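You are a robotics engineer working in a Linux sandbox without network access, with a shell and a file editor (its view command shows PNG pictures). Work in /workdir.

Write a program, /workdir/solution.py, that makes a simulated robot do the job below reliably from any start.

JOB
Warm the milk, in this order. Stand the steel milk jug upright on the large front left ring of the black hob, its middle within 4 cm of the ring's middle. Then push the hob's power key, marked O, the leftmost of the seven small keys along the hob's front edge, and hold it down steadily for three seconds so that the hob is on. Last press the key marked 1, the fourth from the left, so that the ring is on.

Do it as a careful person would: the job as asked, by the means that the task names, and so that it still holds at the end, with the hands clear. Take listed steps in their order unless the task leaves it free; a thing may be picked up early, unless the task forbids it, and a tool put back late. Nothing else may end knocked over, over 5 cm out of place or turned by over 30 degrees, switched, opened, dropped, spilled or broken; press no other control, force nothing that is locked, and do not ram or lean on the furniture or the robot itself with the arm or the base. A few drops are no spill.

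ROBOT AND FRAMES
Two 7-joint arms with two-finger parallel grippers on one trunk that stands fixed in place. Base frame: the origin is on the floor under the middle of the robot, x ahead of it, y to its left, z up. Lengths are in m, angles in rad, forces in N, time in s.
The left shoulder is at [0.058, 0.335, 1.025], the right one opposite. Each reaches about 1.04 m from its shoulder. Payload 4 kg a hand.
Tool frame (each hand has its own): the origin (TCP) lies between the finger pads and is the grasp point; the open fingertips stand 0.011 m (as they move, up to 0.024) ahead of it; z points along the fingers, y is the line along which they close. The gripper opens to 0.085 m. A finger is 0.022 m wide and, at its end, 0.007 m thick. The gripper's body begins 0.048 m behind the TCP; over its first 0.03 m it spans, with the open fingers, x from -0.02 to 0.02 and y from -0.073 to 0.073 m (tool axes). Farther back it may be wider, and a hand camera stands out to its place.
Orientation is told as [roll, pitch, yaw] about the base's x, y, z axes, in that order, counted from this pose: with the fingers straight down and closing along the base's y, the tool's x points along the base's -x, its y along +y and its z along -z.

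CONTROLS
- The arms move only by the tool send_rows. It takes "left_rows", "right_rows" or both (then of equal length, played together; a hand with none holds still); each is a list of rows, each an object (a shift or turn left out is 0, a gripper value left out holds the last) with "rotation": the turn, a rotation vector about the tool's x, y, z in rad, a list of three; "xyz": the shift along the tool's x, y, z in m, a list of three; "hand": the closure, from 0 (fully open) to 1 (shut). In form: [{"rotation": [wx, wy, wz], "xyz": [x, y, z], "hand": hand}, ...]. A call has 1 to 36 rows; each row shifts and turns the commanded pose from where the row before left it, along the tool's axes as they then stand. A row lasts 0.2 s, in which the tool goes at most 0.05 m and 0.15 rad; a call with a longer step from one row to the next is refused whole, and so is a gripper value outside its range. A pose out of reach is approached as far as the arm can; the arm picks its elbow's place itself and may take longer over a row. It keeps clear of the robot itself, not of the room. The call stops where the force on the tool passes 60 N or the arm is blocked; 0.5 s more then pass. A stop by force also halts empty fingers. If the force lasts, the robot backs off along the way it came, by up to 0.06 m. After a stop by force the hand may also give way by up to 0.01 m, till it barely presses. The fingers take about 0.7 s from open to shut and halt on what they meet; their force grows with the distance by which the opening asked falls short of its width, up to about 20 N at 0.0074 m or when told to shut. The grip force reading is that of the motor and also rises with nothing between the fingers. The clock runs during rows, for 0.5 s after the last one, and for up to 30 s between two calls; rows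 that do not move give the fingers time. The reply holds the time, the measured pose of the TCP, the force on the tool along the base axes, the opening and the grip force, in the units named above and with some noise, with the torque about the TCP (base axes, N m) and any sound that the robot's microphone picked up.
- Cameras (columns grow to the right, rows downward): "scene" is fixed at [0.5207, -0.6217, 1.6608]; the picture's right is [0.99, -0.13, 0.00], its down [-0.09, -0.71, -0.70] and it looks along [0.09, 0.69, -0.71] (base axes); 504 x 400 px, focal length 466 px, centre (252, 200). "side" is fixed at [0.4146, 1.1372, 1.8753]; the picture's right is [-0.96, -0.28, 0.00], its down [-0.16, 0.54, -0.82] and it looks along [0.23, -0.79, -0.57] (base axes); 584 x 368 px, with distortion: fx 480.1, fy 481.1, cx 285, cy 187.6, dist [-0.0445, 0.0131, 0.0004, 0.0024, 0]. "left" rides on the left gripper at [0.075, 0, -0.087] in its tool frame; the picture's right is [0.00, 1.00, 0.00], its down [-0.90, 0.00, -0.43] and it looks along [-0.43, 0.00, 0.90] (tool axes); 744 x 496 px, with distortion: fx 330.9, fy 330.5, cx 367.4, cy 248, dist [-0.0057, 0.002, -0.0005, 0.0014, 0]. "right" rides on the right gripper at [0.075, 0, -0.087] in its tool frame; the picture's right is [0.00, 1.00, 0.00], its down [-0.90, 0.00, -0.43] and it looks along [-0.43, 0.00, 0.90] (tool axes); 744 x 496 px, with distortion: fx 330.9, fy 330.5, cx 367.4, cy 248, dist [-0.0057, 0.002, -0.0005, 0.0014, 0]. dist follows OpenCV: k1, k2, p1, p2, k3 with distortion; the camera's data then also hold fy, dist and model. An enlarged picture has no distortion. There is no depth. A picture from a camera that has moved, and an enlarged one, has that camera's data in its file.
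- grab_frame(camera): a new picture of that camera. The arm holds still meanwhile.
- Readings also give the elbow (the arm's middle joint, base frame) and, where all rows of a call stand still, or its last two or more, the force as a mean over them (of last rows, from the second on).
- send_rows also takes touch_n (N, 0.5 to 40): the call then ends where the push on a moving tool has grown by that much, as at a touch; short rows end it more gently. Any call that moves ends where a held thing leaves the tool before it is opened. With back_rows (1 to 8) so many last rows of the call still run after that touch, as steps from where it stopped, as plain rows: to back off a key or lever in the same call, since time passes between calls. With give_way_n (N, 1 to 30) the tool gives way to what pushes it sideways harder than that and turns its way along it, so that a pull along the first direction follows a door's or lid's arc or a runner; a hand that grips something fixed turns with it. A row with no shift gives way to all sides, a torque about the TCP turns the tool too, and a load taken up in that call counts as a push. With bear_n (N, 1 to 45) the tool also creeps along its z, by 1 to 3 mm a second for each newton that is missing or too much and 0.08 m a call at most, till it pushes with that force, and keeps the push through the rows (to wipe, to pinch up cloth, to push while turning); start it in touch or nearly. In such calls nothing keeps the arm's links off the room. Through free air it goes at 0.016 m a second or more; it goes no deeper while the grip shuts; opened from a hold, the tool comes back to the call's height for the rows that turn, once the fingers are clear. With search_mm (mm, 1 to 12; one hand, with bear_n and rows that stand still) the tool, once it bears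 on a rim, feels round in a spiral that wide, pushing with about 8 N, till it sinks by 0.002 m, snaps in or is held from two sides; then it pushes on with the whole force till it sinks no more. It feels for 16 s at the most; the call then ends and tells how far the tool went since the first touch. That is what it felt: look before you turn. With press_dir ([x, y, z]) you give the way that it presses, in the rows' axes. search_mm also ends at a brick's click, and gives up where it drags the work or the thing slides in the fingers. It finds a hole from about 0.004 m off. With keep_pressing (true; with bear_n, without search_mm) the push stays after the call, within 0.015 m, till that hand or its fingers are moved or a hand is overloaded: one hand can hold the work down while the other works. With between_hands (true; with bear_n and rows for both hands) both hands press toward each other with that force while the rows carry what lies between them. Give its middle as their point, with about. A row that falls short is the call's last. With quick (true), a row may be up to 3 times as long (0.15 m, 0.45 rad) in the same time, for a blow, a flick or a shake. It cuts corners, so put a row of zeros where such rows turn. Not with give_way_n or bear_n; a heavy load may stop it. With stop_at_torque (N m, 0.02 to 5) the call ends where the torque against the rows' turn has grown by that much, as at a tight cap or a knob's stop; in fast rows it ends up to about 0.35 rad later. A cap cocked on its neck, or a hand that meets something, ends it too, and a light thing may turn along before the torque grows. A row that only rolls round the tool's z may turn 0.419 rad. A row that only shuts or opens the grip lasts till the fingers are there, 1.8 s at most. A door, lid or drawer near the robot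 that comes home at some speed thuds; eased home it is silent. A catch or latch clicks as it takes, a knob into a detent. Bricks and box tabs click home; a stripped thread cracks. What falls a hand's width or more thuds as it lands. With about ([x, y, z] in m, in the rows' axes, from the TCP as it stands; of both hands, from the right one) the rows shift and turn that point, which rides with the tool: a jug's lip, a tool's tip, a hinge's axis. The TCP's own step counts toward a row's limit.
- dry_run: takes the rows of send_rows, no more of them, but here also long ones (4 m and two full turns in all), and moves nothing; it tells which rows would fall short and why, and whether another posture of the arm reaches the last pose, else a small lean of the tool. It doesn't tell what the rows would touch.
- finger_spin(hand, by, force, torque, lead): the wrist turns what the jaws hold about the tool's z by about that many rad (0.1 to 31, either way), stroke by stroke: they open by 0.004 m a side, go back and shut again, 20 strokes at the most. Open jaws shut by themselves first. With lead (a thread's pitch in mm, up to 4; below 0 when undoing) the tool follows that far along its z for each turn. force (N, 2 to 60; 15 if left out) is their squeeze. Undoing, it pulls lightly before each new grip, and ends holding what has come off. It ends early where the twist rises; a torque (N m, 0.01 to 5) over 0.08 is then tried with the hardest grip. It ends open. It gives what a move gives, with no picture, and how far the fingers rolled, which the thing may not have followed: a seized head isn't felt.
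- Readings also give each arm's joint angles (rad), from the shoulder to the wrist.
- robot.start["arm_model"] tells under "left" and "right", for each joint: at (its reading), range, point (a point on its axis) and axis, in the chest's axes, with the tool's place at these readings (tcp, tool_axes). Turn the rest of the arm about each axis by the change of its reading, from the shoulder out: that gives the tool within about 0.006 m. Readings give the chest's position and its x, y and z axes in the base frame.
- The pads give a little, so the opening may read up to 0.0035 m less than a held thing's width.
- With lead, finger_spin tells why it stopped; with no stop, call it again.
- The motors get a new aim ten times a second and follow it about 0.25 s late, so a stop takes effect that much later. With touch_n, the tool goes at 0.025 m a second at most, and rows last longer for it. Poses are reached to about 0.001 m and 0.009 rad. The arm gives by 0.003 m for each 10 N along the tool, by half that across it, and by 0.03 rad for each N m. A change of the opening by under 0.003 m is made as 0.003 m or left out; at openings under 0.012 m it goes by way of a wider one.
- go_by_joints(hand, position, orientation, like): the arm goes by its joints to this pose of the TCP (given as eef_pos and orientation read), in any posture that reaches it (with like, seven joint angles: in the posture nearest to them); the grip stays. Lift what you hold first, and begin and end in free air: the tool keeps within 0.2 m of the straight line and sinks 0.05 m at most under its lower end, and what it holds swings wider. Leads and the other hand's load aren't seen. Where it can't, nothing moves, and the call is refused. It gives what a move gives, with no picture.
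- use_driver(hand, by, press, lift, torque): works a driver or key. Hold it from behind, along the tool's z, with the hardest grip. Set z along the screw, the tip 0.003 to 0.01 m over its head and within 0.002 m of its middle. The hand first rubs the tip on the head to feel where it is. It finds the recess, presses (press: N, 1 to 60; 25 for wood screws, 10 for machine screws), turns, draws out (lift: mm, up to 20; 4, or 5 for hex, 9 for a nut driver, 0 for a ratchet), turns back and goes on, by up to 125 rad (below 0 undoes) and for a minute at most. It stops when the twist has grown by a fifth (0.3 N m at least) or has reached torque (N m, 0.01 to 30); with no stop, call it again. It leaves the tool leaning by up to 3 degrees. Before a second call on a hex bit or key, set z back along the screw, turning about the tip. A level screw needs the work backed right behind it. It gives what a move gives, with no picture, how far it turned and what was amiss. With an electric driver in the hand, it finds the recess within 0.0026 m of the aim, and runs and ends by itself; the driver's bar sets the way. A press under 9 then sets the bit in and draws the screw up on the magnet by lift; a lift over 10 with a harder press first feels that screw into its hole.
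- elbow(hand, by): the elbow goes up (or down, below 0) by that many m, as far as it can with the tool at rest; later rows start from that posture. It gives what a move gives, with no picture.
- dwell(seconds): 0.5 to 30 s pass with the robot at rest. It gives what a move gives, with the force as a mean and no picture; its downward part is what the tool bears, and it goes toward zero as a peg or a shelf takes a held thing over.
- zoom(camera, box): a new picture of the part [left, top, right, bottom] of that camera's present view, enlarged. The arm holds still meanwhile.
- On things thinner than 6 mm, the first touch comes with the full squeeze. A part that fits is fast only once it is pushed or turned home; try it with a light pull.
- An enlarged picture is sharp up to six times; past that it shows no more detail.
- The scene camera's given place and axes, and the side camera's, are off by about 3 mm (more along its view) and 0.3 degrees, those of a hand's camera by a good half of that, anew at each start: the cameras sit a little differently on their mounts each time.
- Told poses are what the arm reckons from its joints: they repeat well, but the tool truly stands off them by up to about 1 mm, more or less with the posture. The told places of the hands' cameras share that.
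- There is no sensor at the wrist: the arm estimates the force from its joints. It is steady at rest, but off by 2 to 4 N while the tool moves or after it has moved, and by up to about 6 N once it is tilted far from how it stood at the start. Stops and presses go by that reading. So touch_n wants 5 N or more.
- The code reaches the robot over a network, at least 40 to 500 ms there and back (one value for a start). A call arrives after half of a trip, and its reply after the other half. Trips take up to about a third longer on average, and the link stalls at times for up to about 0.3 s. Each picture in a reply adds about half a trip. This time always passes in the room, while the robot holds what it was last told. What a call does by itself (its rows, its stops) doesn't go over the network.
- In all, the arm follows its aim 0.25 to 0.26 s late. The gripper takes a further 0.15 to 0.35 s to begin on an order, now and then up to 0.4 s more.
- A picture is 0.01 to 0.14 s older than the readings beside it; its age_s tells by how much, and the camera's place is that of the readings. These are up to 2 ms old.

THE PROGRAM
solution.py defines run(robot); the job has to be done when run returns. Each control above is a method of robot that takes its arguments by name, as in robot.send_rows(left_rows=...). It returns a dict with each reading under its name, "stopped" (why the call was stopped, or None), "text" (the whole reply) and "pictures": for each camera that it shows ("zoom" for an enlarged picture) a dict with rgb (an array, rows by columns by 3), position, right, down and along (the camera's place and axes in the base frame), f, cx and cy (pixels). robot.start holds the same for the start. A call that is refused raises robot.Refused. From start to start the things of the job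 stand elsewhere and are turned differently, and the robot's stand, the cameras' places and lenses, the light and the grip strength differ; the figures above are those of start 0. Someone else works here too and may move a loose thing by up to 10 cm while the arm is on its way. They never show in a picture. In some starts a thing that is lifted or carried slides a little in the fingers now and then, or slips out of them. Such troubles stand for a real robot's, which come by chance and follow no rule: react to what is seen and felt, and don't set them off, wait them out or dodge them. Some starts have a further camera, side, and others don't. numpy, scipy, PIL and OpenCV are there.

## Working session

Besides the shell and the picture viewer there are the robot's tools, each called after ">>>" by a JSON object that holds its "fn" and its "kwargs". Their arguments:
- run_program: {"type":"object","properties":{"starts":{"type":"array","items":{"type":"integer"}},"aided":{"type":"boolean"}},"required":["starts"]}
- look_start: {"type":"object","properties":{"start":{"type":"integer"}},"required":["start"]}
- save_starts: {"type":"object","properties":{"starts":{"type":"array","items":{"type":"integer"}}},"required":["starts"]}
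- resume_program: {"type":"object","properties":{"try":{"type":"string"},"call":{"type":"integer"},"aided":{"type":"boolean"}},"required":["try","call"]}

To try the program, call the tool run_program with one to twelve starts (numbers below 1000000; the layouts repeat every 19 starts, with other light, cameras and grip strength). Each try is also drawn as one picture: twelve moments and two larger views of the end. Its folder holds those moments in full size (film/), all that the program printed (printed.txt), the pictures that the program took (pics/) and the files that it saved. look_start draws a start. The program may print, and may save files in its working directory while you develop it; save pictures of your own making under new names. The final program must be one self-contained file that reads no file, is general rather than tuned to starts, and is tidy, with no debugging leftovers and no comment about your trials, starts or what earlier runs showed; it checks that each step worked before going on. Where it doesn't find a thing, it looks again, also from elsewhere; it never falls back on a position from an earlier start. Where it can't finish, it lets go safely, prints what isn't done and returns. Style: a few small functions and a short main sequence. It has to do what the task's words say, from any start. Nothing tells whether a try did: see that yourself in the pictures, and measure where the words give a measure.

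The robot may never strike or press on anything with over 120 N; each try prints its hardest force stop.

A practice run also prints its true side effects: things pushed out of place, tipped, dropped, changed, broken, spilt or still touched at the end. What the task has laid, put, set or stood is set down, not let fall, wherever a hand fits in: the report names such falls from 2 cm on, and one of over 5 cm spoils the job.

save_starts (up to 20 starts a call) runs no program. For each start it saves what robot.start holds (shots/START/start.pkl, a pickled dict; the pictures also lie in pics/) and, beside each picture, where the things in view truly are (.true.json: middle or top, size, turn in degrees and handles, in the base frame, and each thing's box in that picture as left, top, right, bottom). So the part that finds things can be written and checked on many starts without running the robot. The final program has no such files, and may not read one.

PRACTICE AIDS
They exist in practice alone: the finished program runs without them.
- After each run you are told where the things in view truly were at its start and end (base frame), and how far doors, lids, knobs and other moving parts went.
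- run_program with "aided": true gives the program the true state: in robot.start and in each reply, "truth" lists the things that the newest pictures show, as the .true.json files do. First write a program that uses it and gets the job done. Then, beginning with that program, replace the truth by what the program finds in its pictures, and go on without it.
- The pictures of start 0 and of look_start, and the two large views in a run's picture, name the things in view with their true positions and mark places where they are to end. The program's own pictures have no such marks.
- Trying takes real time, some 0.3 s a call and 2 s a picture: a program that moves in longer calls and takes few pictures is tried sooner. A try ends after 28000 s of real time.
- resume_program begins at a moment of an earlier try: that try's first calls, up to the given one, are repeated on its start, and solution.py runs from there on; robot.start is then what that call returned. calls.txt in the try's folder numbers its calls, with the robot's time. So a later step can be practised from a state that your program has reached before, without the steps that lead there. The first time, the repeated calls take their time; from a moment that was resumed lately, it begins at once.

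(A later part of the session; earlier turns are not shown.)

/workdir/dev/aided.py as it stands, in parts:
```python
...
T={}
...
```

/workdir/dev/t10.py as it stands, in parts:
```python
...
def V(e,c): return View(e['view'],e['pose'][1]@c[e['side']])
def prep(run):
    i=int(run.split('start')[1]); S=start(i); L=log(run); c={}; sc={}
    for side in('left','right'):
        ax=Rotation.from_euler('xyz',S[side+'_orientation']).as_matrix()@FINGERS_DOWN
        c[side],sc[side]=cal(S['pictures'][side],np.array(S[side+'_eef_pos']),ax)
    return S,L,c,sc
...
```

View /tmp/a.png

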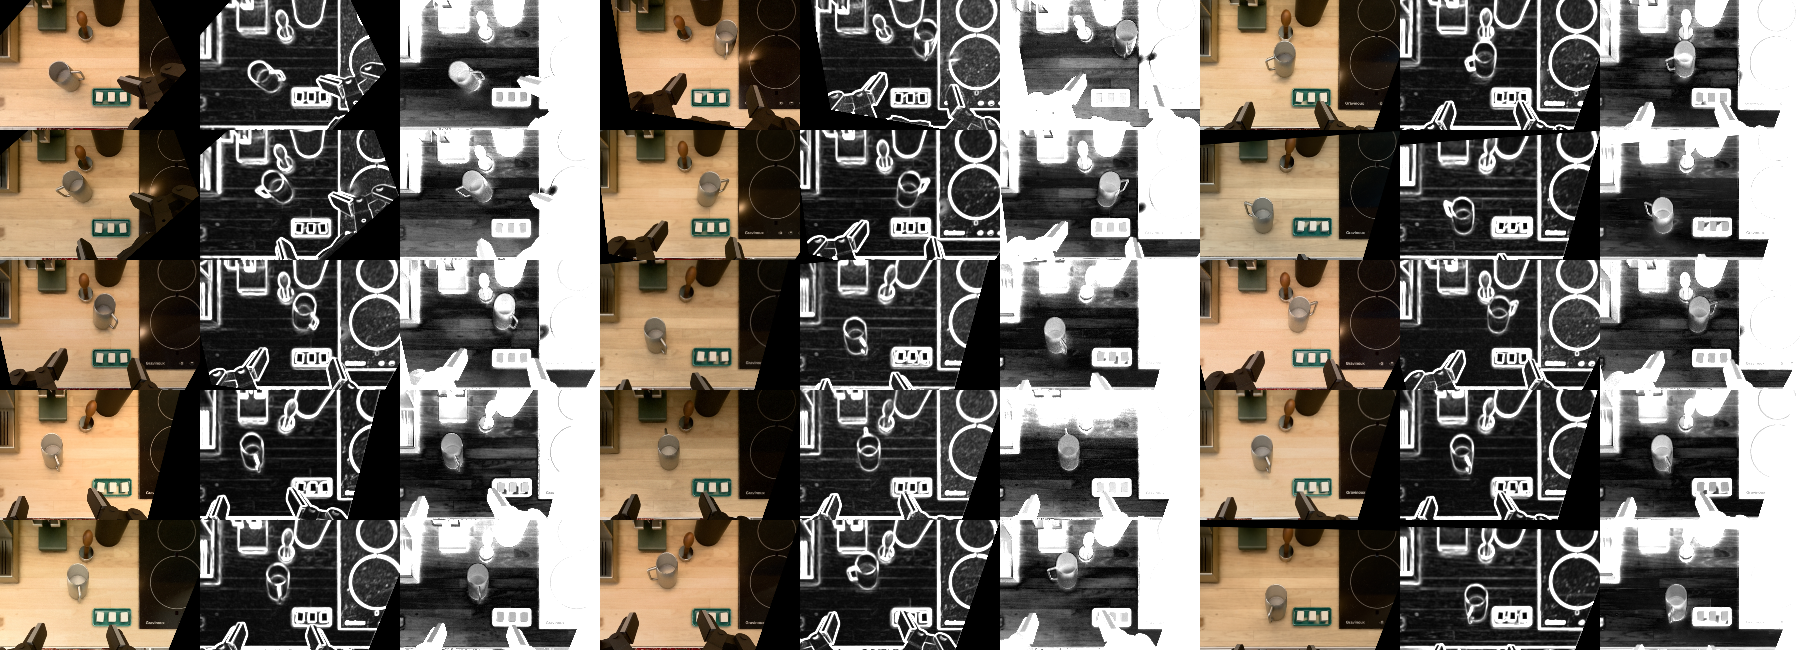

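```bash
cat > /workdir/dev/sol.py <<'E'
"""Stands the milk jug on the hob's large front left ring, then switches on the hob and that ring.

Things are found by fitting their outlines to the edges in the pictures. A pose is (x, y, z, yaw)
in the base frame: for the hob, the middle of its large ring with yaw toward the wall; for the jug,
the middle of its foot with yaw toward its handle. Lengths are in m, angles in rad, forces in N.
"""
import contextlib
import itertools
from collections import namedtuple

import cv2
import numpy as np
from scipy.spatial import cKDTree
from scipy.spatial.transform import Rotation

UP = np.array([0.0, 0.0, 1.0])

# The hand, in the tool frame. A box is (half width in x, least |y|, greatest |y|, front z).
FINGERS_DOWN = np.diag([-1.0, 1.0, -1.0])
WRIST_TO_TCP, WRIST_REACH = 0.31, 0.715
SHUT_FINGERTIP = np.array([-0.011, 0.0, 0.024])
OPEN_FINGER_SIDE = np.array([(0.01, 0.0448, -0.026), (0.01, 0.049, -0.026),
                             (0.01, 0.049, 0.0085), (0.01, 0.0448, 0.0085)])
HAND_BOXES = np.array([(0.011, 0.036, 0.055, 0.014), (0.02, 0.03, 0.073, -0.028),
                       (0.02, 0.0, 0.073, -0.048), (0.04, 0.0, 0.073, -0.078)])

# The hob, from the middle of its large ring. A ring is (ahead, left, radius).
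HOB_FRONT, HOB_BACK, HOB_LEFT, HOB_RIGHT, HOB_THICKNESS = -0.185, 0.335, 0.146, -0.441, 0.006
HOB_RINGS = [(0.0, 0.0, 0.105), (0.2, 0.0, 0.075), (-0.01, -0.295, 0.075), (0.19, -0.295, 0.09)]
POWER_KEY, RING_KEY, RING_DISPLAY = (-0.161, -0.0175, 0.0), (-0.161, -0.1575, 0.0), (-0.122, 0.0, 0.0)

# The jug, from the middle of its foot, with the middle line of its wire handle.
JUG_RADIUS, JUG_SHOULDER, RIM_RADIUS, JUG_HEIGHT, WIRE_RADIUS = 0.038, 0.053, 0.0315, 0.088, 0.004
HANDLE = np.array([(0.036, 0, 0.078), (0.043, 0, 0.077), (0.05, 0, 0.076), (0.057, 0, 0.075),
                   (0.061, 0, 0.072), (0.063, 0, 0.066), (0.063, 0, 0.056), (0.0625, 0, 0.046),
                   (0.062, 0, 0.036), (0.061, 0, 0.028), (0.056, 0, 0.022), (0.048, 0, 0.022), (0.04, 0, 0.022)])

SURVEY_TURNS = (0.12, 0.5, -0.1)  # how far outward the resting hands look, one look after another
CARRY_HEIGHT = 0.012              # over the glass: low, so that a jug that slips lands upright
ON_RING = 0.015                   # how near the ring's middle the jug has to stand

Grasp = namedtuple("Grasp", "swing tilt height")


class Failure(Exception):
    """A step could not be done."""


# Geometry

def heading(angle):
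    return np.stack([np.cos(angle), np.sin(angle), np.zeros_like(angle)], -1)


def bearing(start, end):
    way = end[..., :2] - start[..., :2]
    return np.arctan2(way[..., 1], way[..., 0])


def apart(one, other):
    return np.linalg.norm(one[..., :2] - other[..., :2], axis=-1)


def grid(*axes):
    return np.stack(np.meshgrid(*axes, indexing="ij"), -1).reshape(-1, len(axes))


def arc(middle, radius, start=0.0, end=2 * np.pi, count=49):
    return middle + radius * heading(np.linspace(start, end, count))


def placed(shape, poses):
    """The points of a shape in the base frame, for one pose or for each of many."""
    shape = np.asarray(shape)
    x, y, z, yaw = poses.T.reshape(4, *poses.shape[:-1], *[1] * (shape.ndim - 1))
    flat = (shape[..., 0] + 1j * shape[..., 1]) * np.exp(1j * yaw)
    return np.stack([flat.real + x, flat.imag + y, shape[..., 2] + z], -1)


def from_ring(hob, points):
    """How far points lie ahead of the large ring's middle, and how far to its left."""
    way = points[..., :3] - hob[:3]
    return way @ heading(hob[3]), way @ heading(hob[3] + np.pi / 2)


def beyond_glass(hob, points):
    ahead, left = from_ring(hob, points)
    return np.max([HOB_FRONT - ahead, ahead - HOB_BACK, HOB_RIGHT - left, left - HOB_LEFT], 0)


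def worktop(hob):
    """Points all over the hob's glass and the worktop beside it."""
    points = placed(grid(np.arange(-0.2, 0.2, 0.004), np.arange(-0.8, 0.8, 0.004), [0.0]), hob)
    points[beyond_glass(hob, points) > 0, 2] -= HOB_THICKNESS
    return points


def tool_axes(azimuth, tilt):
    """Fingers leaning from straight down toward the azimuth, closing level, camera on top."""
    along, across = np.sin(tilt) * heading(azimuth) - np.cos(tilt) * UP, heading(azimuth - np.pi / 2)
    return np.column_stack([np.cross(across, along), across, along])


# Seeing

HOB_CORNERS = grid([HOB_FRONT, HOB_BACK], [HOB_LEFT, HOB_RIGHT], [0.0])
HOB_OUTLINE = np.array([arc((ahead, left, 0), radius) for ahead, left, radius in HOB_RINGS]
                       + [np.linspace(HOB_CORNERS[a], HOB_CORNERS[b], 49) for a, b in ((0, 1), (0, 2), (1, 3))])
RIM_OUTLINE = arc(JUG_HEIGHT * UP, RIM_RADIUS)[None]
NEAR_FOOT = arc(0.001 * UP, JUG_RADIUS, -1.45, 1.45, 13)
JUG_OUTLINE = np.array([RIM_OUTLINE[0, first:first + 13] for first in (0, 12, 24, 36)] + [NEAR_FOOT]
                       + [np.linspace(end, end + JUG_SHOULDER * UP, 13) for end in NEAR_FOOT[[0, -1]]])
HANDLE_OUTWARD = np.cross(np.gradient(HANDLE, axis=0), (0, 1, 0))
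HANDLE_OUTLINE = np.array([HANDLE + side * WIRE_RADIUS * way / np.linalg.norm(way, axis=-1, keepdims=True)
                           for way in (HANDLE_OUTWARD, np.array([0, 1, 0])) for side in (1, -1)])
FINGERS_OUTLINE = np.array([np.linspace(OPEN_FINGER_SIDE[i - 1], OPEN_FINGER_SIDE[i], 13) * (1, side, 1)
                            for i in range(4) for side in (1, -1)])


class View:
    """A picture, freed of distortion, with the direction and the strength of its edges."""

    def __init__(self, picture, correction=0.0):
        lens = np.array([[picture["f"], 0, picture["cx"] - 0.5],
                         [0, picture.get("fy", picture["f"]), picture["cy"] - 0.5], [0, 0, 1]])
        self.position, self.focal = np.array(picture["position"]) + correction, picture["f"]
        self.matrix = lens @ np.array([picture["right"], picture["down"], picture["along"]])
        self.rgb = cv2.undistort(np.float32(picture["rgb"]), lens, np.float64(picture.get("dist", [0] * 5)))
        tone = cv2.GaussianBlur(np.sqrt(self.rgb + 4), (0, 0), 0.7)
        slope = cv2.Sobel(tone, -1, 1, 0, scale=1 / 8) + 1j * cv2.Sobel(tone, -1, 0, 1, scale=1 / 8)
        self.edges = np.dstack([(slope ** 2).real.mean(2), (slope ** 2).imag.mean(2), (abs(slope) ** 2).mean(2)])

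    def pixels(self, points):
        seen = (points - self.position) @ self.matrix.T
        return np.float32(seen[..., :2] / np.maximum(seen[..., 2:], 1e-3))

    def sample(self, image, points):
        pixels = self.pixels(points).reshape(-1, 1, 2)
        parts = np.array_split(pixels, len(pixels) // 30000 + 1)
        return np.vstack([cv2.remap(image, part, None, cv2.INTER_LINEAR) for part in parts]).reshape(points.shape)

    def match(self, outline, poses, slack):
        """For each pose, how well edges within about the slack run along the outline: 1 at best."""
        blur = slack * self.focal / np.linalg.norm(poses[:, :3].mean(0) - self.position)
        edges = cv2.GaussianBlur(self.edges, (0, 0), max(blur, 0.5))
        edges /= edges[..., 2:] + 0.015
        matches = []
        for part in np.array_split(poses, len(poses) // 4000 + 1):
            curves = placed(outline, part)
            step = np.diff(self.pixels(curves) @ (1, 1j))
            across = -(step / (abs(step) + 1e-9)) ** 2
            found = self.sample(edges, (curves[:, :, 1:] + curves[:, :, :-1]) / 2)
            matches.append((found[..., 0] * across.real + found[..., 1] * across.imag).mean((1, 2)))
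        return np.concatenate(matches)


def best_pose(views, outline, poses, slack):
    matches = sum(view.match(outline, poses, slack) for view in views)
    return poses[matches.argmax()], matches.max()


def fit(views, outline, pose, span, step, turns=(0.0,)):
    """The best pose within about the span of the given one, by ever finer steps, and its match."""
    shifts = np.arange(-span, span + step / 2, step)
    for shrink in (1, 0.5, 0.25, 0.1):
        poses = pose + shrink * grid(shifts, shifts, shifts, turns)
        pose, match = best_pose(views, outline, poses, step * max(0.7 * shrink, 0.35))
    return pose, match


def fit_hob(views, pose):
    return fit(views, HOB_OUTLINE, pose, 0.012, 0.004, np.linspace(-0.03, 0.03, 5))


def spot_hob(views):
    """Searches all that is in reach for the large ring, then turns the whole hob about it."""
    poses = grid(np.arange(0.2, 1.15, 0.008), np.arange(-1.0, 1.0, 0.008), np.arange(0.83, 0.95, 0.012), [0.0])
    poses = poses[np.hypot(poses[:, 0], poses[:, 1]) < 1.15]
    matches = sum(view.match(HOB_OUTLINE[:1, ::2], poses, 0.003) for view in views)
    turns = grid([0], [0], [0], np.radians(np.arange(-90, 90, 1.5)))
    poses = (poses[np.argsort(-matches)[:60], None] + turns).reshape(-1, 4)
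    return fit_hob(views, best_pose(views, HOB_OUTLINE, poses, 0.003)[0])


def spot_jug(views, feet):
    """The one of these points on which an upright jug is best seen, and its match."""
    matches = sum(view.match(JUG_OUTLINE, np.column_stack([feet, bearing(feet, view.position)]), 0.002)
                  for view in views)
    return feet[matches.argmax()], matches.max()


def spot_handle(views, foot):
    """The jug's pose with its handle's direction. A handle that does not show is behind the jug."""
    jug, match = best_pose(views, HANDLE_OUTLINE, grid(*foot[:3, None], np.radians(np.arange(0, 360, 2))), 0.0007)
    return jug if match > 0.3 else np.append(foot[:3], bearing(views[-1].position, foot))


# The arms

class Arm:
    def __init__(self, robot, side):
        self.robot, self.side, self.reply = robot, side, robot.start
        self.shoulder = np.add(robot.start["chest position"], robot.start["arm_model"][side]["point"][1])
        point, axes = self.pose()
        view = View(robot.start["pictures"][side])
        fingers, match = fit([view], FINGERS_OUTLINE @ axes.T, np.append(point, 0), 0.008, 0.001)
        # The fingers' place is known, so where they seem to be tells how the camera sits on its mount.
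        self.camera_shift = (point - fingers[:3]) @ axes if match > 0.7 else np.zeros(3)

    def read(self, name):
        return self.reply[f"{self.side}_{name}"]

    def pose(self):
        turn = Rotation.from_euler("xyz", self.read("orientation"))
        return np.array(self.read("eef_pos")), turn.as_matrix() @ FINGERS_DOWN

    def send(self, rows, **options):
        self.reply = self.robot.send_rows(**{f"{self.side}_rows": rows}, **options)

    def move(self, point, axes, speed=0.15, **options):
        """Goes straight to a pose, starting and stopping gently, and tells whether it got there."""
        start, now = self.pose()
        turn = Rotation.from_matrix(now.T @ axes).as_rotvec()
        count = int(1.2 * max(np.linalg.norm(point - start) / (0.2 * speed), np.linalg.norm(turn) / 0.08)) + 2
        pace = np.minimum(np.minimum(np.arange(count), np.arange(count)[::-1]) + 1, 3)
        rows = []
        for share in pace / pace.sum():
            rows.append({"xyz": (share * (point - start) @ now).tolist(), "rotation": (share * turn).tolist()})
            now = now @ Rotation.from_rotvec(share * turn).as_matrix()
        for first in range(0, count, 36):
            self.send(rows[first:first + 36], **options)
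            if self.reply["stopped"]:
                return False
        return np.linalg.norm(self.pose()[0] - point) < 0.005

    def rest_pose(self, outward=SURVEY_TURNS[0]):
        azimuth = outward * np.sign(self.shoulder[1])
        return self.shoulder + 0.47 * heading(azimuth) + 0.14 * UP, tool_axes(azimuth, np.pi / 4)

    def unfold(self):
        """Brings the arm by its joints into a posture with the elbow up and the camera on top."""
        point, axes = self.rest_pose()
        orientation = Rotation.from_matrix(axes @ FINGERS_DOWN).as_euler("xyz")
        with contextlib.suppress(self.robot.Refused):
            self.reply = self.robot.go_by_joints(hand=self.side, position=point.tolist(),
                                                 orientation=orientation.tolist(), like=[-0.12, 0.3, 0, 1.6, 0, 0.8, 0])

    def rest(self, outward=SURVEY_TURNS[0]):
        point, axes = self.rest_pose(outward)
        if np.linalg.norm(self.pose()[0] - point) > 0.01:
            self.move(point, axes)

    def look(self):
        picture = self.robot.grab_frame(camera=self.side)["pictures"][self.side]
        return View(picture, self.pose()[1] @ self.camera_shift)

    def look_at(self, target, azimuth, distance=0.3):
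        self.move(target[:3] + distance * (0.78 * UP - 0.63 * heading(azimuth)), tool_axes(azimuth, np.pi / 4))
        return self.look()


def take_arm(arms, *places):
    """The arm that best reaches all the places; the other one is drawn back."""
    near, far = sorted(arms, key=lambda arm: max(apart(arm.shoulder, place) for place in places))
    far.rest()
    return near


# Finding

def survey(robot, arms, outward):
    """A view from each camera, with the arms drawn back."""
    for arm in arms:
        arm.rest(outward)
    fixed = [name for name in ("scene", "side") if name in robot.start["pictures"]]
    return [View(robot.grab_frame(camera=name)["pictures"][name]) for name in fixed] + [arm.look() for arm in arms]


def find_hob(robot, arms):
    """Spots the hob from afar, then measures it with the camera of the hand that will press its keys."""
    for outward in SURVEY_TURNS:
        hob, match = spot_hob(survey(robot, arms, outward))
        if match > 0.6:
            arm = take_arm(arms, placed(POWER_KEY, hob))
            hob, match = fit_hob([arm.look_at(placed((-0.04, -0.12, 0), hob), hob[3])], hob)
            if match > 0.6:
                return hob
    raise Failure("the hob was not found")


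def find_jug(arm, hob, guess):
    """The jug's pose near the guess, or None, and a view of the worktop between it and the ring."""
    views = [arm.look_at(placed((-0.05, 0.7 * from_ring(hob, guess)[1], 0), hob), hob[3]),
             arm.look_at(guess, bearing(arm.shoulder, guess))]
    feet = worktop(hob)
    foot, match = spot_jug(views, feet[apart(feet, guess) < 0.2])
    rim, rim_match = fit(views, RIM_OUTLINE, np.append(foot, 0), 0.006, 0.002)
    return spot_handle(views, rim) if min(match, rim_match) > 1.0 else None, views[0]


# Planning

def grasp_pose(arm, foot, swing, tilt, height):
    """The hand's pose round a jug on this point, swung that far from the straight way to it."""
    axes = tool_axes(bearing(arm.shoulder, foot) + swing, tilt)
    return foot[:3] + height * UP - 0.003 * axes[:, 2], axes


def room_for_hand(jug, point, axes):
    """The least gap between the open hand, on its way in, and the jug's handle or near rim."""
    near_rim = jug[:3] + (JUG_HEIGHT - 0.002) * UP - (RIM_RADIUS - 0.003) * np.cross(UP, axes[:, 1])
    x, y, z = ((np.vstack([placed(HANDLE, jug), near_rim]) - point) @ axes).T[..., None]
    half_width, inner, outer, front = HAND_BOXES.T
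    gaps = np.maximum([abs(x) - half_width, np.maximum(inner - abs(y), abs(y) - outer), z - front], 0)
    return np.linalg.norm(gaps, axis=0).min() - WIRE_RADIUS


def plan_grasp(arm, jug, hob):
    """The lowest, straightest grasp of the jug's body that clears the handle and reaches the ring."""
    merits = {}
    for grasp in itertools.starmap(Grasp, itertools.product(
            np.radians(np.arange(-60, 61, 4)), np.radians(np.arange(35, 76, 5)), (0.06, 0.064, 0.068, 0.072))):
        poses = [grasp_pose(arm, jug, *grasp), grasp_pose(arm, hob, *grasp._replace(swing=0.0))]
        stretch = max(np.linalg.norm(point - WRIST_TO_TCP * axes[:, 2] - arm.shoulder) for point, axes in poses)
        room = room_for_hand(jug, *poses[0])
        from_the_front = np.cos(bearing(arm.shoulder, jug) + grasp.swing - hob[3]) > 0.15
        if from_the_front and stretch < WRIST_REACH and room > 0.003:
            merits[grasp] = (min(room, 0.01) - 0.004 * grasp.swing ** 2 - 0.008 * abs(grasp.tilt - 0.95)
                             - 0.3 * grasp.height - 0.05 * max(stretch - 0.69, 0))
    if not merits:
        raise Failure("no grasp of the jug is within reach")
    return max(merits, key=merits.get)


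def plan_corner(view, jug, hob):
    """Where the way from the jug to the ring should bend to keep clear of things on the worktop."""
    edges = cv2.GaussianBlur(view.edges, (0, 0), 1.5)
    hull = np.vstack([arc(0 * UP, JUG_RADIUS + 0.008), arc(JUG_HEIGHT * UP, JUG_RADIUS), *HANDLE_OUTLINE * (1.1, 2, 1)])
    cv2.fillConvexPoly(edges, np.int32(cv2.convexHull(view.pixels(placed(hull, jug)))), 0)
    points = worktop(hob)
    clutter = cKDTree(points[(view.sample(edges, points)[:, 2] > 0.2) & (beyond_glass(hob, points) > 0.015)])

    def cost(start, end):
        crowding = np.maximum(0.075 - clutter.query(np.linspace(start[:3], end[:3], 30))[0], 0)
        return apart(start, end) * (1 + 10000 * np.mean(crowding ** 2))

    corners = placed(grid(np.arange(-0.1, 0.1, 0.01), np.linspace(0, 1, 15) * from_ring(hob, jug)[1], [0.0]), hob)
    return min(corners, key=lambda corner: cost(jug, corner) + cost(corner, hob))


def stations(jug, corner, hob):
    """Short steps for the jug's foot; shorter at the glass's edge, where a slipped jug would trip."""
    foot, *ends = [np.append(place[:2], hob[2] + CARRY_HEIGHT) for place in (jug, corner, hob)]
    yield foot
    for end in ends:
        while apart(foot, end) > 0.002:
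            gap = beyond_glass(hob, foot) - JUG_RADIUS
            step = min(gap + 0.018, 0.06) if gap > -0.008 else 0.06
            foot = foot + (end - foot) * min(step / apart(foot, end), 1)
            yield foot


# Doing

def take_jug(arm, jug, grasp):
    """Closes in on the jug, checking its place at each stage, and tells whether it is held."""
    for back, speed in ((0.1, 0.15), (0.045, 0.06), (0.0, 0.04)):
        point, axes = grasp_pose(arm, jug, *grasp)
        arrived = arm.move(point - back * axes[:, 2], axes, speed)
        jug, match = fit([arm.look()], RIM_OUTLINE, jug, 0.006, 0.002)
        if not arrived or match < 0.6:
            return False
    arm.send([{"hand": 1}])
    return 0.066 < arm.read("grip_width") < 0.08


def carry_jug(arm, jug, hob, grasp, corner):
    """Carries the jug to the ring, or as far as it stays fast in the grip, and sets it down there."""
    width = arm.read("grip_width")
    for foot in stations(jug, corner, hob):
        swing = grasp.swing * min(apart(foot, hob) / apart(jug, hob), 1)
        arrived = arm.move(*grasp_pose(arm, foot, *grasp._replace(swing=swing)), speed=0.07)
        # The jug narrows toward its rim, so the fingers close as it slides down between them.
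        if not arrived or arm.read("grip_width") < width - 0.0016:
            break
    point, axes = arm.pose()
    arm.move(point - (CARRY_HEIGHT + 2 * HOB_THICKNESS) * UP, axes, speed=0.015, touch_n=6)
    return foot


def let_go(arm):
    arm.send([{"hand": 0}])
    point, axes = arm.pose()
    arm.move(point - 0.11 * axes[:, 2], axes, speed=0.07)


def place_jug(robot, arms, hob):
    """Takes, carries and sets down the jug until it is seen standing on the ring."""
    for outward in SURVEY_TURNS:
        guess, _ = spot_jug(survey(robot, arms, outward), worktop(hob))
        arm = take_arm(arms, guess, hob)
        for _ in range(8):
            jug, view = find_jug(arm, hob, guess)
            if jug is None:
                break
            if apart(jug, hob) < ON_RING:
                return
            grasp, corner = plan_grasp(arm, jug, hob), plan_corner(view, jug, hob)
            guess = carry_jug(arm, jug, hob, grasp, corner) if take_jug(arm, jug, grasp) else jug
            let_go(arm)
    raise Failure("the jug was not found, or would not stay in the grip")


def press(arm, hob, key, forces, seconds=0):
    """Pushes a key with the shut fingertips, harder until it clicks, and holds it down that long."""
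    axes = tool_axes(hob[3], np.radians(28))
    point = placed(key, hob) - axes @ SHUT_FINGERTIP
    if not (arm.move(point + 0.03 * UP, axes) and arm.move(point + 0.006 * UP, axes, speed=0.05)):
        raise Failure("the keys are out of reach")
    for force in forces:
        arm.send([{}] * 4, bear_n=force, press_dir=(-UP @ axes).tolist(), keep_pressing=True)
        clicked = "click" in arm.reply["text"]
        if clicked:
            break
    if clicked and seconds:
        arm.robot.dwell(seconds=seconds)
    arm.move(point + 0.04 * UP, axes)
    return clicked


def ring_is_on(arm, hob):
    """Whether the ring's display shows its red figure."""
    view = arm.look_at(placed(RING_DISPLAY, hob), hob[3], distance=0.15)
    patch = np.linspace(-0.012, 0.012, 25)
    redness = view.sample(view.rgb, placed(RING_DISPLAY + grid(patch, patch, [0.0]), hob)) @ (1, -2, 1)
    return np.percentile(redness, 98) > 50


def switch_on(arms, hob):
    """Holds the power key for three seconds and presses key 1, until the ring is seen to be on."""
    arm = take_arm(arms, placed(POWER_KEY, hob))
    arm.send([{"hand": 1}])
    for forces in ((14, 24), (24, 34), (34, 44)):
        if press(arm, hob, POWER_KEY, forces, seconds=3) and press(arm, hob, RING_KEY, forces) and ring_is_on(arm, hob):
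            arm.send([{"hand": 0}])
            return arm
    raise Failure("the ring's display stays dark")


def run(robot):
    arms = [Arm(robot, side) for side in ("left", "right")]
    for arm in arms:
        arm.unfold()
    try:
        undone = "standing the jug on the ring, and switching on the hob and the ring"
        hob = find_hob(robot, arms)
        place_jug(robot, arms, hob)
        undone = "switching on the hob and the ring"
        arm = switch_on(arms, hob)
        undone = "keeping the jug on the ring"
        jug, _ = find_jug(arm, hob, hob)
        if jug is None or apart(jug, hob) > 1.5 * ON_RING:
            place_jug(robot, arms, hob)
    except (Failure, robot.Refused) as reason:
        print(f"Not done: {undone}; {reason}.")
    for arm in arms:
        arm.rest()
E
cd /workdir/dev; python - <<'E'
import pickle,numpy as np
from util import start
for i in (0,9):
    S=start(i); print([ (s,np.add(S['chest position'],S['arm_model'][s]['point'][1]).round(3)) for s in('left','right')], list(S['pictures']), [k for k in S if k not in('pictures',)])
E
grep -h "joints t" ../runs/006_start3/printed.txt ../runs/006_start9/printed.txt; awk 'length>120{print FILENAME": "FNR": "length}' sol.py; wc -l sol.py
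```

```text
[('left', array([0.058, 0.335, 1.025])), ('right', array([ 0.063, -0.334,  1.025]))] ['scene', 'right', 'left', 'side'] ['stopped', 'text', 't', 'left_eef_pos', 'left_orientation', 'left_contact_force', 'left_ft_torque', 'left_grip_width', 'left_finger_force', 'left_joint angles', 'left_elbow', 'right_eef_pos', 'right_orientation', 'right_contact_force', 'right_ft_torque', 'right_grip_width', 'right_finger_force', 'right_joint angles', 'right_elbow', 'chest position', 'chest axes', 'arm_model']
[('left', array([0.063, 0.334, 1.025])), ('right', array([ 0.065, -0.332,  1.025]))] ['scene', 'right', 'left', 'side'] ['stopped', 'text', 't', 'left_eef_pos', 'left_orientation', 'left_contact_force', 'left_ft_torque', 'left_grip_width', 'left_finger_force', 'left_joint angles', 'left_elbow', 'right_eef_pos', 'right_orientation', 'right_contact_force', 'right_ft_torque', 'right_grip_width', 'right_finger_force', 'right_joint angles', 'right_elbow', 'chest position', 'chest axes', 'arm_model']
   left joints t 7.7 [0.5258, 0.3916, 1.1651] [-0.178, -0.138, -0.024, 1.892, -0.049, 0.602, 0.056] [0.002, 0.325, 1.4419] None
   right joints t 15.4 [0.5242, -0.3918, 1.1651] [-0.304, -0.14, -0.133, 1.892, -0.084, 0.604, 0.091] [0.0022, -0.3169, 1.441] None
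   left joints t 7.5 [0.5302, 0.3903, 1.1649] [-0.223, -0.126, -0.07, 1.88, -0.058, 0.606, 0.07] [0.007, 0.323, 1.442] None
   right joints t 15.9 [0.5316, -0.388, 1.1648] [-0.168, -0.126, -0.03, 1.885, -0.033, 0.595, 0.037] [0.0069, -0.3271, 1.4422] None
467 sol.py
```

```bash
cd /workdir/dev; cat > t13.py <<'E'
from t10 import *
import time
class A: pass
def clear(hob,route):
    u,v=from_ring(hob,route)
    dish=np.hypot(np.maximum(abs(u+0.14)-0.035,0),np.maximum(abs(v-0.259)-0.075,0)); tam=np.hypot(u-0.11,v-0.359)-0.029; kb=np.hypot(u-0.2,v-0.27)-0.055
    return [round(1000*(x.min()-0.038)) for x in (dish,tam,kb)],round(1000*(min(dish[0],tam[0],kb[0])-0.038))
for run in runs:
    S,L,c,sc=prep(run); e=L[2]; hob=np.r_[e['ring'],e['yaw']]; jug=np.r_[e['J'],e['ha']]; v=V(e,c)
    t=time.time(); corner=plan_corner(v,jug,hob); t1=time.time()
    a=A(); a.shoulder=np.array([0.06,0.335 if e['side']=='left' else -0.335,1.025]); g=plan_grasp(a,jug,hob); t2=time.time()
    route=np.vstack([np.linspace(jug[:3],corner,50),np.linspace(corner,hob[:3],50)])
    print(run,np.round(from_ring(hob,jug),3),np.round(from_ring(hob,corner),3),clear(hob,route),np.degrees(g[:2]).round(),g[2],len(list(stations(jug,corner,hob))),round(t1-t,2),round(t2-t1,2))
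E
python t13.py
cat > t14.py <<'E'
from sol import *
class A: pass
rng=np.random.default_rng(0); bad=0; N=0; rooms=[]
for hob in ([0.84,-0.12,0.886,0],[0.89,-0.069,0.886,0],[0.84,-0.02,0.886,0],[0.616,-0.642,0.886,-np.pi/4]):
    hob=np.array(hob)
    for k in range(60):
        jug=np.r_[placed((rng.uniform(-0.15,0.1),rng.uniform(0.19,0.55),-0.006),hob),rng.uniform(0,6.283)]
        arms=[A(),A()]; arms[0].shoulder=np.array([0.06,0.335,1.025]); arms[1].shoulder=np.array([0.06,-0.335,1.025])
        a=min(arms,key=lambda a:max(apart(a.shoulder,jug),apart(a.shoulder,hob)))
        try: g=plan_grasp(a,jug,hob); r=room_for_hand(jug,*grasp_pose(a,jug,*g))
        except Failure: r=-1
        if r<0.008: print(hob[:2],np.round(from_ring(hob,jug),3),a.shoulder[1],round(apart(a.shoulder,jug),3),round(np.degrees((jug[3]-bearing(jug,a.shoulder)+np.pi)%(2*np.pi)-np.pi)),round(r,4),np.degrees(g[:2]).round() if r>0 else '')
E
python t14.py
```

```text
006_start11 [-0.079  0.42 ] [0.04 0.27] ([36, 43, 67], 52) [24. 35.] 0.06 10 0.03 0.15
006_start14 [0.062 0.206] [-0. -0.] ([116, 93, 59], 59) [ 0. 40.] 0.064 5 0.04 0.16
006_start3 [-0.021  0.363] [-0. -0.] ([48, 64, 122], 51) [48. 55.] 0.06 8 0.04 0.16
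006_start9 [0.    0.372] [0.08  0.159] ([74, 31, 58], 43) [ 8. 55.] 0.06 9 0.03 0.15
007_start1 [-0.019  0.272] [-0. -0.] ([48, 88, 125], 48) [ 0. 55.] 0.06 6 0.04 0.15
007_start10 [-0.125  0.45 ] [-0.02   0.353] ([34, 63, 122], 78) [ 0. 55.] 0.06 10 0.04 0.16
007_start12 [0.013 0.292] [-0. -0.] ([75, 51, 95], 51) [28. 40.] 0.064 6 0.03 0.16
007_start13 [-0.086  0.475] [-0.02  0.34] ([41, 64, 123], 105) [ 8. 40.] 0.064 10 0.03 0.15
007_start15 [0.001 0.311] [-0. -0.] ([68, 52, 106], 52) [ 0. 55.] 0.06 7 0.03 0.15
007_start16 [-0.026  0.487] [-0. -0.] ([49, 62, 121], 120) [ 0. 40.] 0.064 10 0.04 0.16
007_start17 [-0.03   0.424] [-0. -0.] ([43, 68, 126], 79) [ 0. 55.] 0.064 9 0.03 0.17
007_start4 [-0.035  0.449] [-0.03   0.385] ([41, 71, 127], 97) [ 4. 50.] 0.072 10 0.04 0.16
007_start5 [-0.031  0.391] [-0.02   0.279] ([41, 70, 126], 56) [ 0. 40.] 0.064 8 0.03 0.17
007_start6 [0.013 0.431] [0.01 0.4 ] ([72, 34, 100], 54) [40. 55.] 0.06 9 0.04 0.16
007_start7 [-0.115  0.398] [-0.03   0.398] ([26, 70, 127], 26) [ 0. 40.] 0.064 10 0.04 0.17
007_start8 [-0.034  0.292] [-0.02   0.272] ([33, 90, 126], 33) [ 0. 55.] 0.064 7 0.04 0.16
[ 0.84 -0.12] [0.03  0.379] 0.335 0.814 -63 0.0079 [52. 55.]
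[ 0.89  -0.069] [0.095 0.402] 0.335 0.925 -65 -1 
[ 0.89  -0.069] [0.059 0.327] 0.335 0.892 -58 0.0059 [-36.  55.]
[ 0.616 -0.642] [-0.061  0.27 ] -0.335 0.708 -73 0.006 [40. 55.]
[ 0.616 -0.642] [-0.148  0.45 ] -0.335 0.778 55 0.008 [-60.  55.]
[ 0.616 -0.642] [-0.114  0.46 ] -0.335 0.806 54 0.0073 [28. 35.]
[ 0.616 -0.642] [-0.006  0.476] -0.335 0.889 -63 0.0039 [-36.  55.]
[ 0.616 -0.642] [0.065 0.511] -0.335 0.963 3 0.0055 [ 0. 55.]
[ 0.616 -0.642] [0.063 0.424] -0.335 0.902 -78 0.0073 [36. 65.]
```

```bash
cd /workdir/dev; cat > wrap.py <<'E'


import time as _time
def _log(*a): open('log.txt','a').write(' '.join(str(np.round(x,4).tolist()) if isinstance(x,(np.ndarray,float,np.floating)) else str(x) for x in a)+'\n')
def _wrap(name,show):
    f=globals()[name]
    def g(*a,**k):
        t=_time.process_time(); r=f(*a,**k); _log(name,*show(a,r),f'[{_time.process_time()-t:.1f}s]'); return r
    globals()[name]=g
_wrap('fit',lambda a,r:(a[1].shape[0],r[0],round(r[1],2),'shift',(r[0]-a[2]).round(4)))
_wrap('spot_jug',lambda a,r:(len(a[0]),r[0],round(r[1],2)))
_wrap('best_pose',lambda a,r:()) if 0 else None
_wrap('spot_handle',lambda a,r:(round(np.degrees(r[3])),round(best_pose(a[0],HANDLE_OUTLINE,grid(*a[1][:3,None],np.radians(np.arange(0,360,2))),0.0007)[1],2)))
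_wrap('plan_grasp',lambda a,r:(a[0].side,np.degrees(r[:2]).round(),r[2],'room',room_for_hand(a[1],*grasp_pose(a[0],a[1],*r))))
_wrap('plan_corner',lambda a,r:(np.array(from_ring(a[2],a[1])),np.array(from_ring(a[2],r))))
_wrap('take_jug',lambda a,r:(r,a[0].read('grip_width')))
_wrap('carry_jug',lambda a,r:(np.array(from_ring(a[2],r)),a[0].read('grip_width'),a[0].reply['stopped']))
_wrap('press',lambda a,r:(r,))
_wrap('ring_is_on',lambda a,r:(r,))
_pc=np.percentile
def _perc(x,q):
    r=_pc(x,q); _log('redness',r); return r
np.percentile=_perc
_send=Arm.send
def _s(self,rows,**k):
    _send(self,rows,**k); heard=[l for l in self.reply['text'].split('\n') if l.startswith('heard')]
    _log('     ',self.side,'t',self.reply['t'],len(rows),self.read('eef_pos'),'F',self.read('contact_force'),'w',self.read('grip_width'),self.read('joint angles'),(self.reply['stopped'] or '')[:90],*heard)
Arm.send=_s
_move=Arm.move
def _m(self,point,axes,*a,**k):
    r=_move(self,point,axes,*a,**k); e=Rotation.from_matrix(self.pose()[1].T@axes).magnitude()
    if (not r or e>0.03) and 'touch_n' not in k: _log('OFF',self.side,self.pose()[0]-point,e)
    return r
Arm.move=_m
E
cat sol.py wrap.py > ../solution.py; cd ..; python -c "import solution"
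```

```text
(no output)
```

>>> {"fn": "run_program", "kwargs": {"starts": [38,47]}}

```text
start 38: the program ran to its end; ended at 112 s after 58 calls; force stops 0; side effects: none; picture: runs/008_start38/film.png
truly, at the start (base frame, m): milk jug middle [0.865, 0.277, 0.924], turned -55.0 degrees; hob front left ring top [0.89, -0.119, 0.886], turned -90.0 degrees; hob power key middle [0.729, -0.136, 0.886], slid to -0.0 (shut 0.0, open 0.002); hob one zone key middle [0.729, -0.276, 0.886], slid to -0.0 (shut 0.0, open 0.002)
truly, at the end (base frame, m): milk jug middle [0.904, -0.114, 0.93], turned -78.0 degrees; hob front left ring top [0.89, -0.119, 0.886], turned -90.0 degrees; hob power key middle [0.729, -0.136, 0.886], slid to -0.0 (shut 0.0, open 0.002); hob one zone key middle [0.729, -0.276, 0.886], slid to -0.0 (shut 0.0, open 0.002); hob four zone key middle [0.729, -0.396, 0.886], slid to -0.0 (shut 0.0, open 0.002); hob three zone key middle [0.729, -0.356, 0.886], slid to -0.0 (shut 0.0, open 0.002); hob two zone key middle [0.729, -0.316, 0.886], slid to -0.0 (shut 0.0, open 0.002); hob plus key middle [0.729, -0.216, 0.886], slid to -0.0 (shut 0.0, open 0.002); hob minus key middle [0.729, -0.176, 0.886], slid to -0.0 (shut 0.0, open 0.002); oven temperature dial middle [0.621, -0.436, 0.776], turned to -0.0 degrees (shut 0.0, open 260.0); dishwasher tablet middle [0.75, 0.186, 0.891], turned 175.0 degrees; dishwasher tablet middle [0.75, 0.14, 0.891], turned 179.0 degrees; tablet dish middle [0.75, 0.14, 0.887], turned 180.0 degrees; espresso machine steam wand middle [0.945, 0.55, 1.186], slid to 0.075 (shut 0.0, open 0.075)
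truly, parts that move: hob power key slides from 0 (shut) to 2 (open) mm: -0 at the start, -0 to 1.4 on the way, -0 at the end; hob one zone key slides from 0 (shut) to 2 (open) mm: -0 at the start, -0 to 1.4 on the way, -0 at the end; dishwasher program dial turns from 0 (shut) to 240 (open) degrees: 0 at the start, 0 to 0 on the way, 0 at the end; dishwasher power button slides from 0 (shut) to 2 (open) mm: -0 at the start, -0 to -0 on the way, -0 at the end; espresso machine steam wand slides from 0 (shut) to 75 (open) mm: 75 at the start, 75 to 75 on the way, 75 at the end; hob four zone key slides from 0 (shut) to 2 (open) mm: -0 at the start, -0 to -0 on the way, -0 at the end; hob three zone key slides from 0 (shut) to 2 (open) mm: -0 at the start, -0 to -0 on the way, -0 at the end; hob two zone key slides from 0 (shut) to 2 (open) mm: -0 at the start, -0 to -0 on the way, -0 at the end

start 47: the program ran to its end; ended at 131 s after 72 calls; force stops 0; side effects: none; picture: runs/008_start47/film.png
truly, at the start (base frame, m): milk jug middle [0.885, -0.366, 0.924], turned -23.0 degrees; hob front left ring top [0.616, -0.642, 0.886], turned -135.0 degrees; hob power key middle [0.49, -0.541, 0.886], slid to -0.0 (shut 0.0, open 0.002); hob one zone key middle [0.391, -0.64, 0.886], slid to -0.0 (shut 0.0, open 0.002); hob minus key middle [0.462, -0.569, 0.886], slid to -0.0 (shut 0.0, open 0.002); hob plus key middle [0.433, -0.598, 0.886], slid to -0.0 (shut 0.0, open 0.002); hob two zone key middle [0.363, -0.668, 0.886], slid to -0.0 (shut 0.0, open 0.002); hob three zone key middle [0.334, -0.697, 0.886], slid to -0.0 (shut 0.0, open 0.002); hob four zone key middle [0.306, -0.725, 0.886], slid to -0.0 (shut 0.0, open 0.002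); oven mode dial middle [0.442, -0.437, 0.776], turned to -0.0 degrees (shut 0.0, open 270.0)
truly, at the end (base frame, m): milk jug middle [0.628, -0.636, 0.93], turned -54.0 degrees; hob front left ring top [0.616, -0.642, 0.886], turned -135.0 degrees; hob power key middle [0.49, -0.541, 0.886], slid to -0.0 (shut 0.0, open 0.002); hob one zone key middle [0.391, -0.64, 0.886], slid to -0.0 (shut 0.0, open 0.002); hob minus key middle [0.462, -0.569, 0.886], slid to -0.0 (shut 0.0, open 0.002); hob plus key middle [0.433, -0.598, 0.886], slid to -0.0 (shut 0.0, open 0.002); hob two zone key middle [0.363, -0.668, 0.886], slid to -0.0 (shut 0.0, open 0.002); dishwasher tablet middle [0.668, -0.393, 0.891], turned 138.0 degrees; hob three zone key middle [0.334, -0.697, 0.886], slid to -0.0 (shut 0.0, open 0.002); oven mode dial middle [0.442, -0.437, 0.776], turned to -0.0 degrees (shut 0.0, open 270.0); dishwasher tablet middle [0.7, -0.361, 0.891], turned 134.0 degrees; hob four zone key middle [0.306, -0.725, 0.886], slid to -0.0 (shut 0.0, open 0.002); tablet dish middle [0.7, -0.361, 0.887], turned 135.0 degrees; dishwasher tablet middle [0.733, -0.328, 0.891], turned 130.0 degrees
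truly, parts that move: hob power key slides from 0 (shut) to 2 (open) mm: -0 at the start, -0 to 1.4 on the way, -0 at the end; hob one zone key slides from 0 (shut) to 2 (open) mm: -0 at the start, -0 to 1.3 on the way, -0 at the end; hob minus key slides from 0 (shut) to 2 (open) mm: -0 at the start, -0 to -0 on the way, -0 at the end; hob plus key slides from 0 (shut) to 2 (open) mm: -0 at the start, -0 to -0 on the way, -0 at the end; hob two zone key slides from 0 (shut) to 2 (open) mm: -0 at the start, -0 to -0 on the way, -0 at the end; hob three zone key slides from 0 (shut) to 2 (open) mm: -0 at the start, -0 to -0 on the way, -0 at the end; hob four zone key slides from 0 (shut) to 2 (open) mm: -0 at the start, -0 to -0 on the way, -0 at the end; oven mode dial turns from 0 (shut) to 270 (open) degrees: -0 at the start, -0 to -0 on the way, -0 at the end
```

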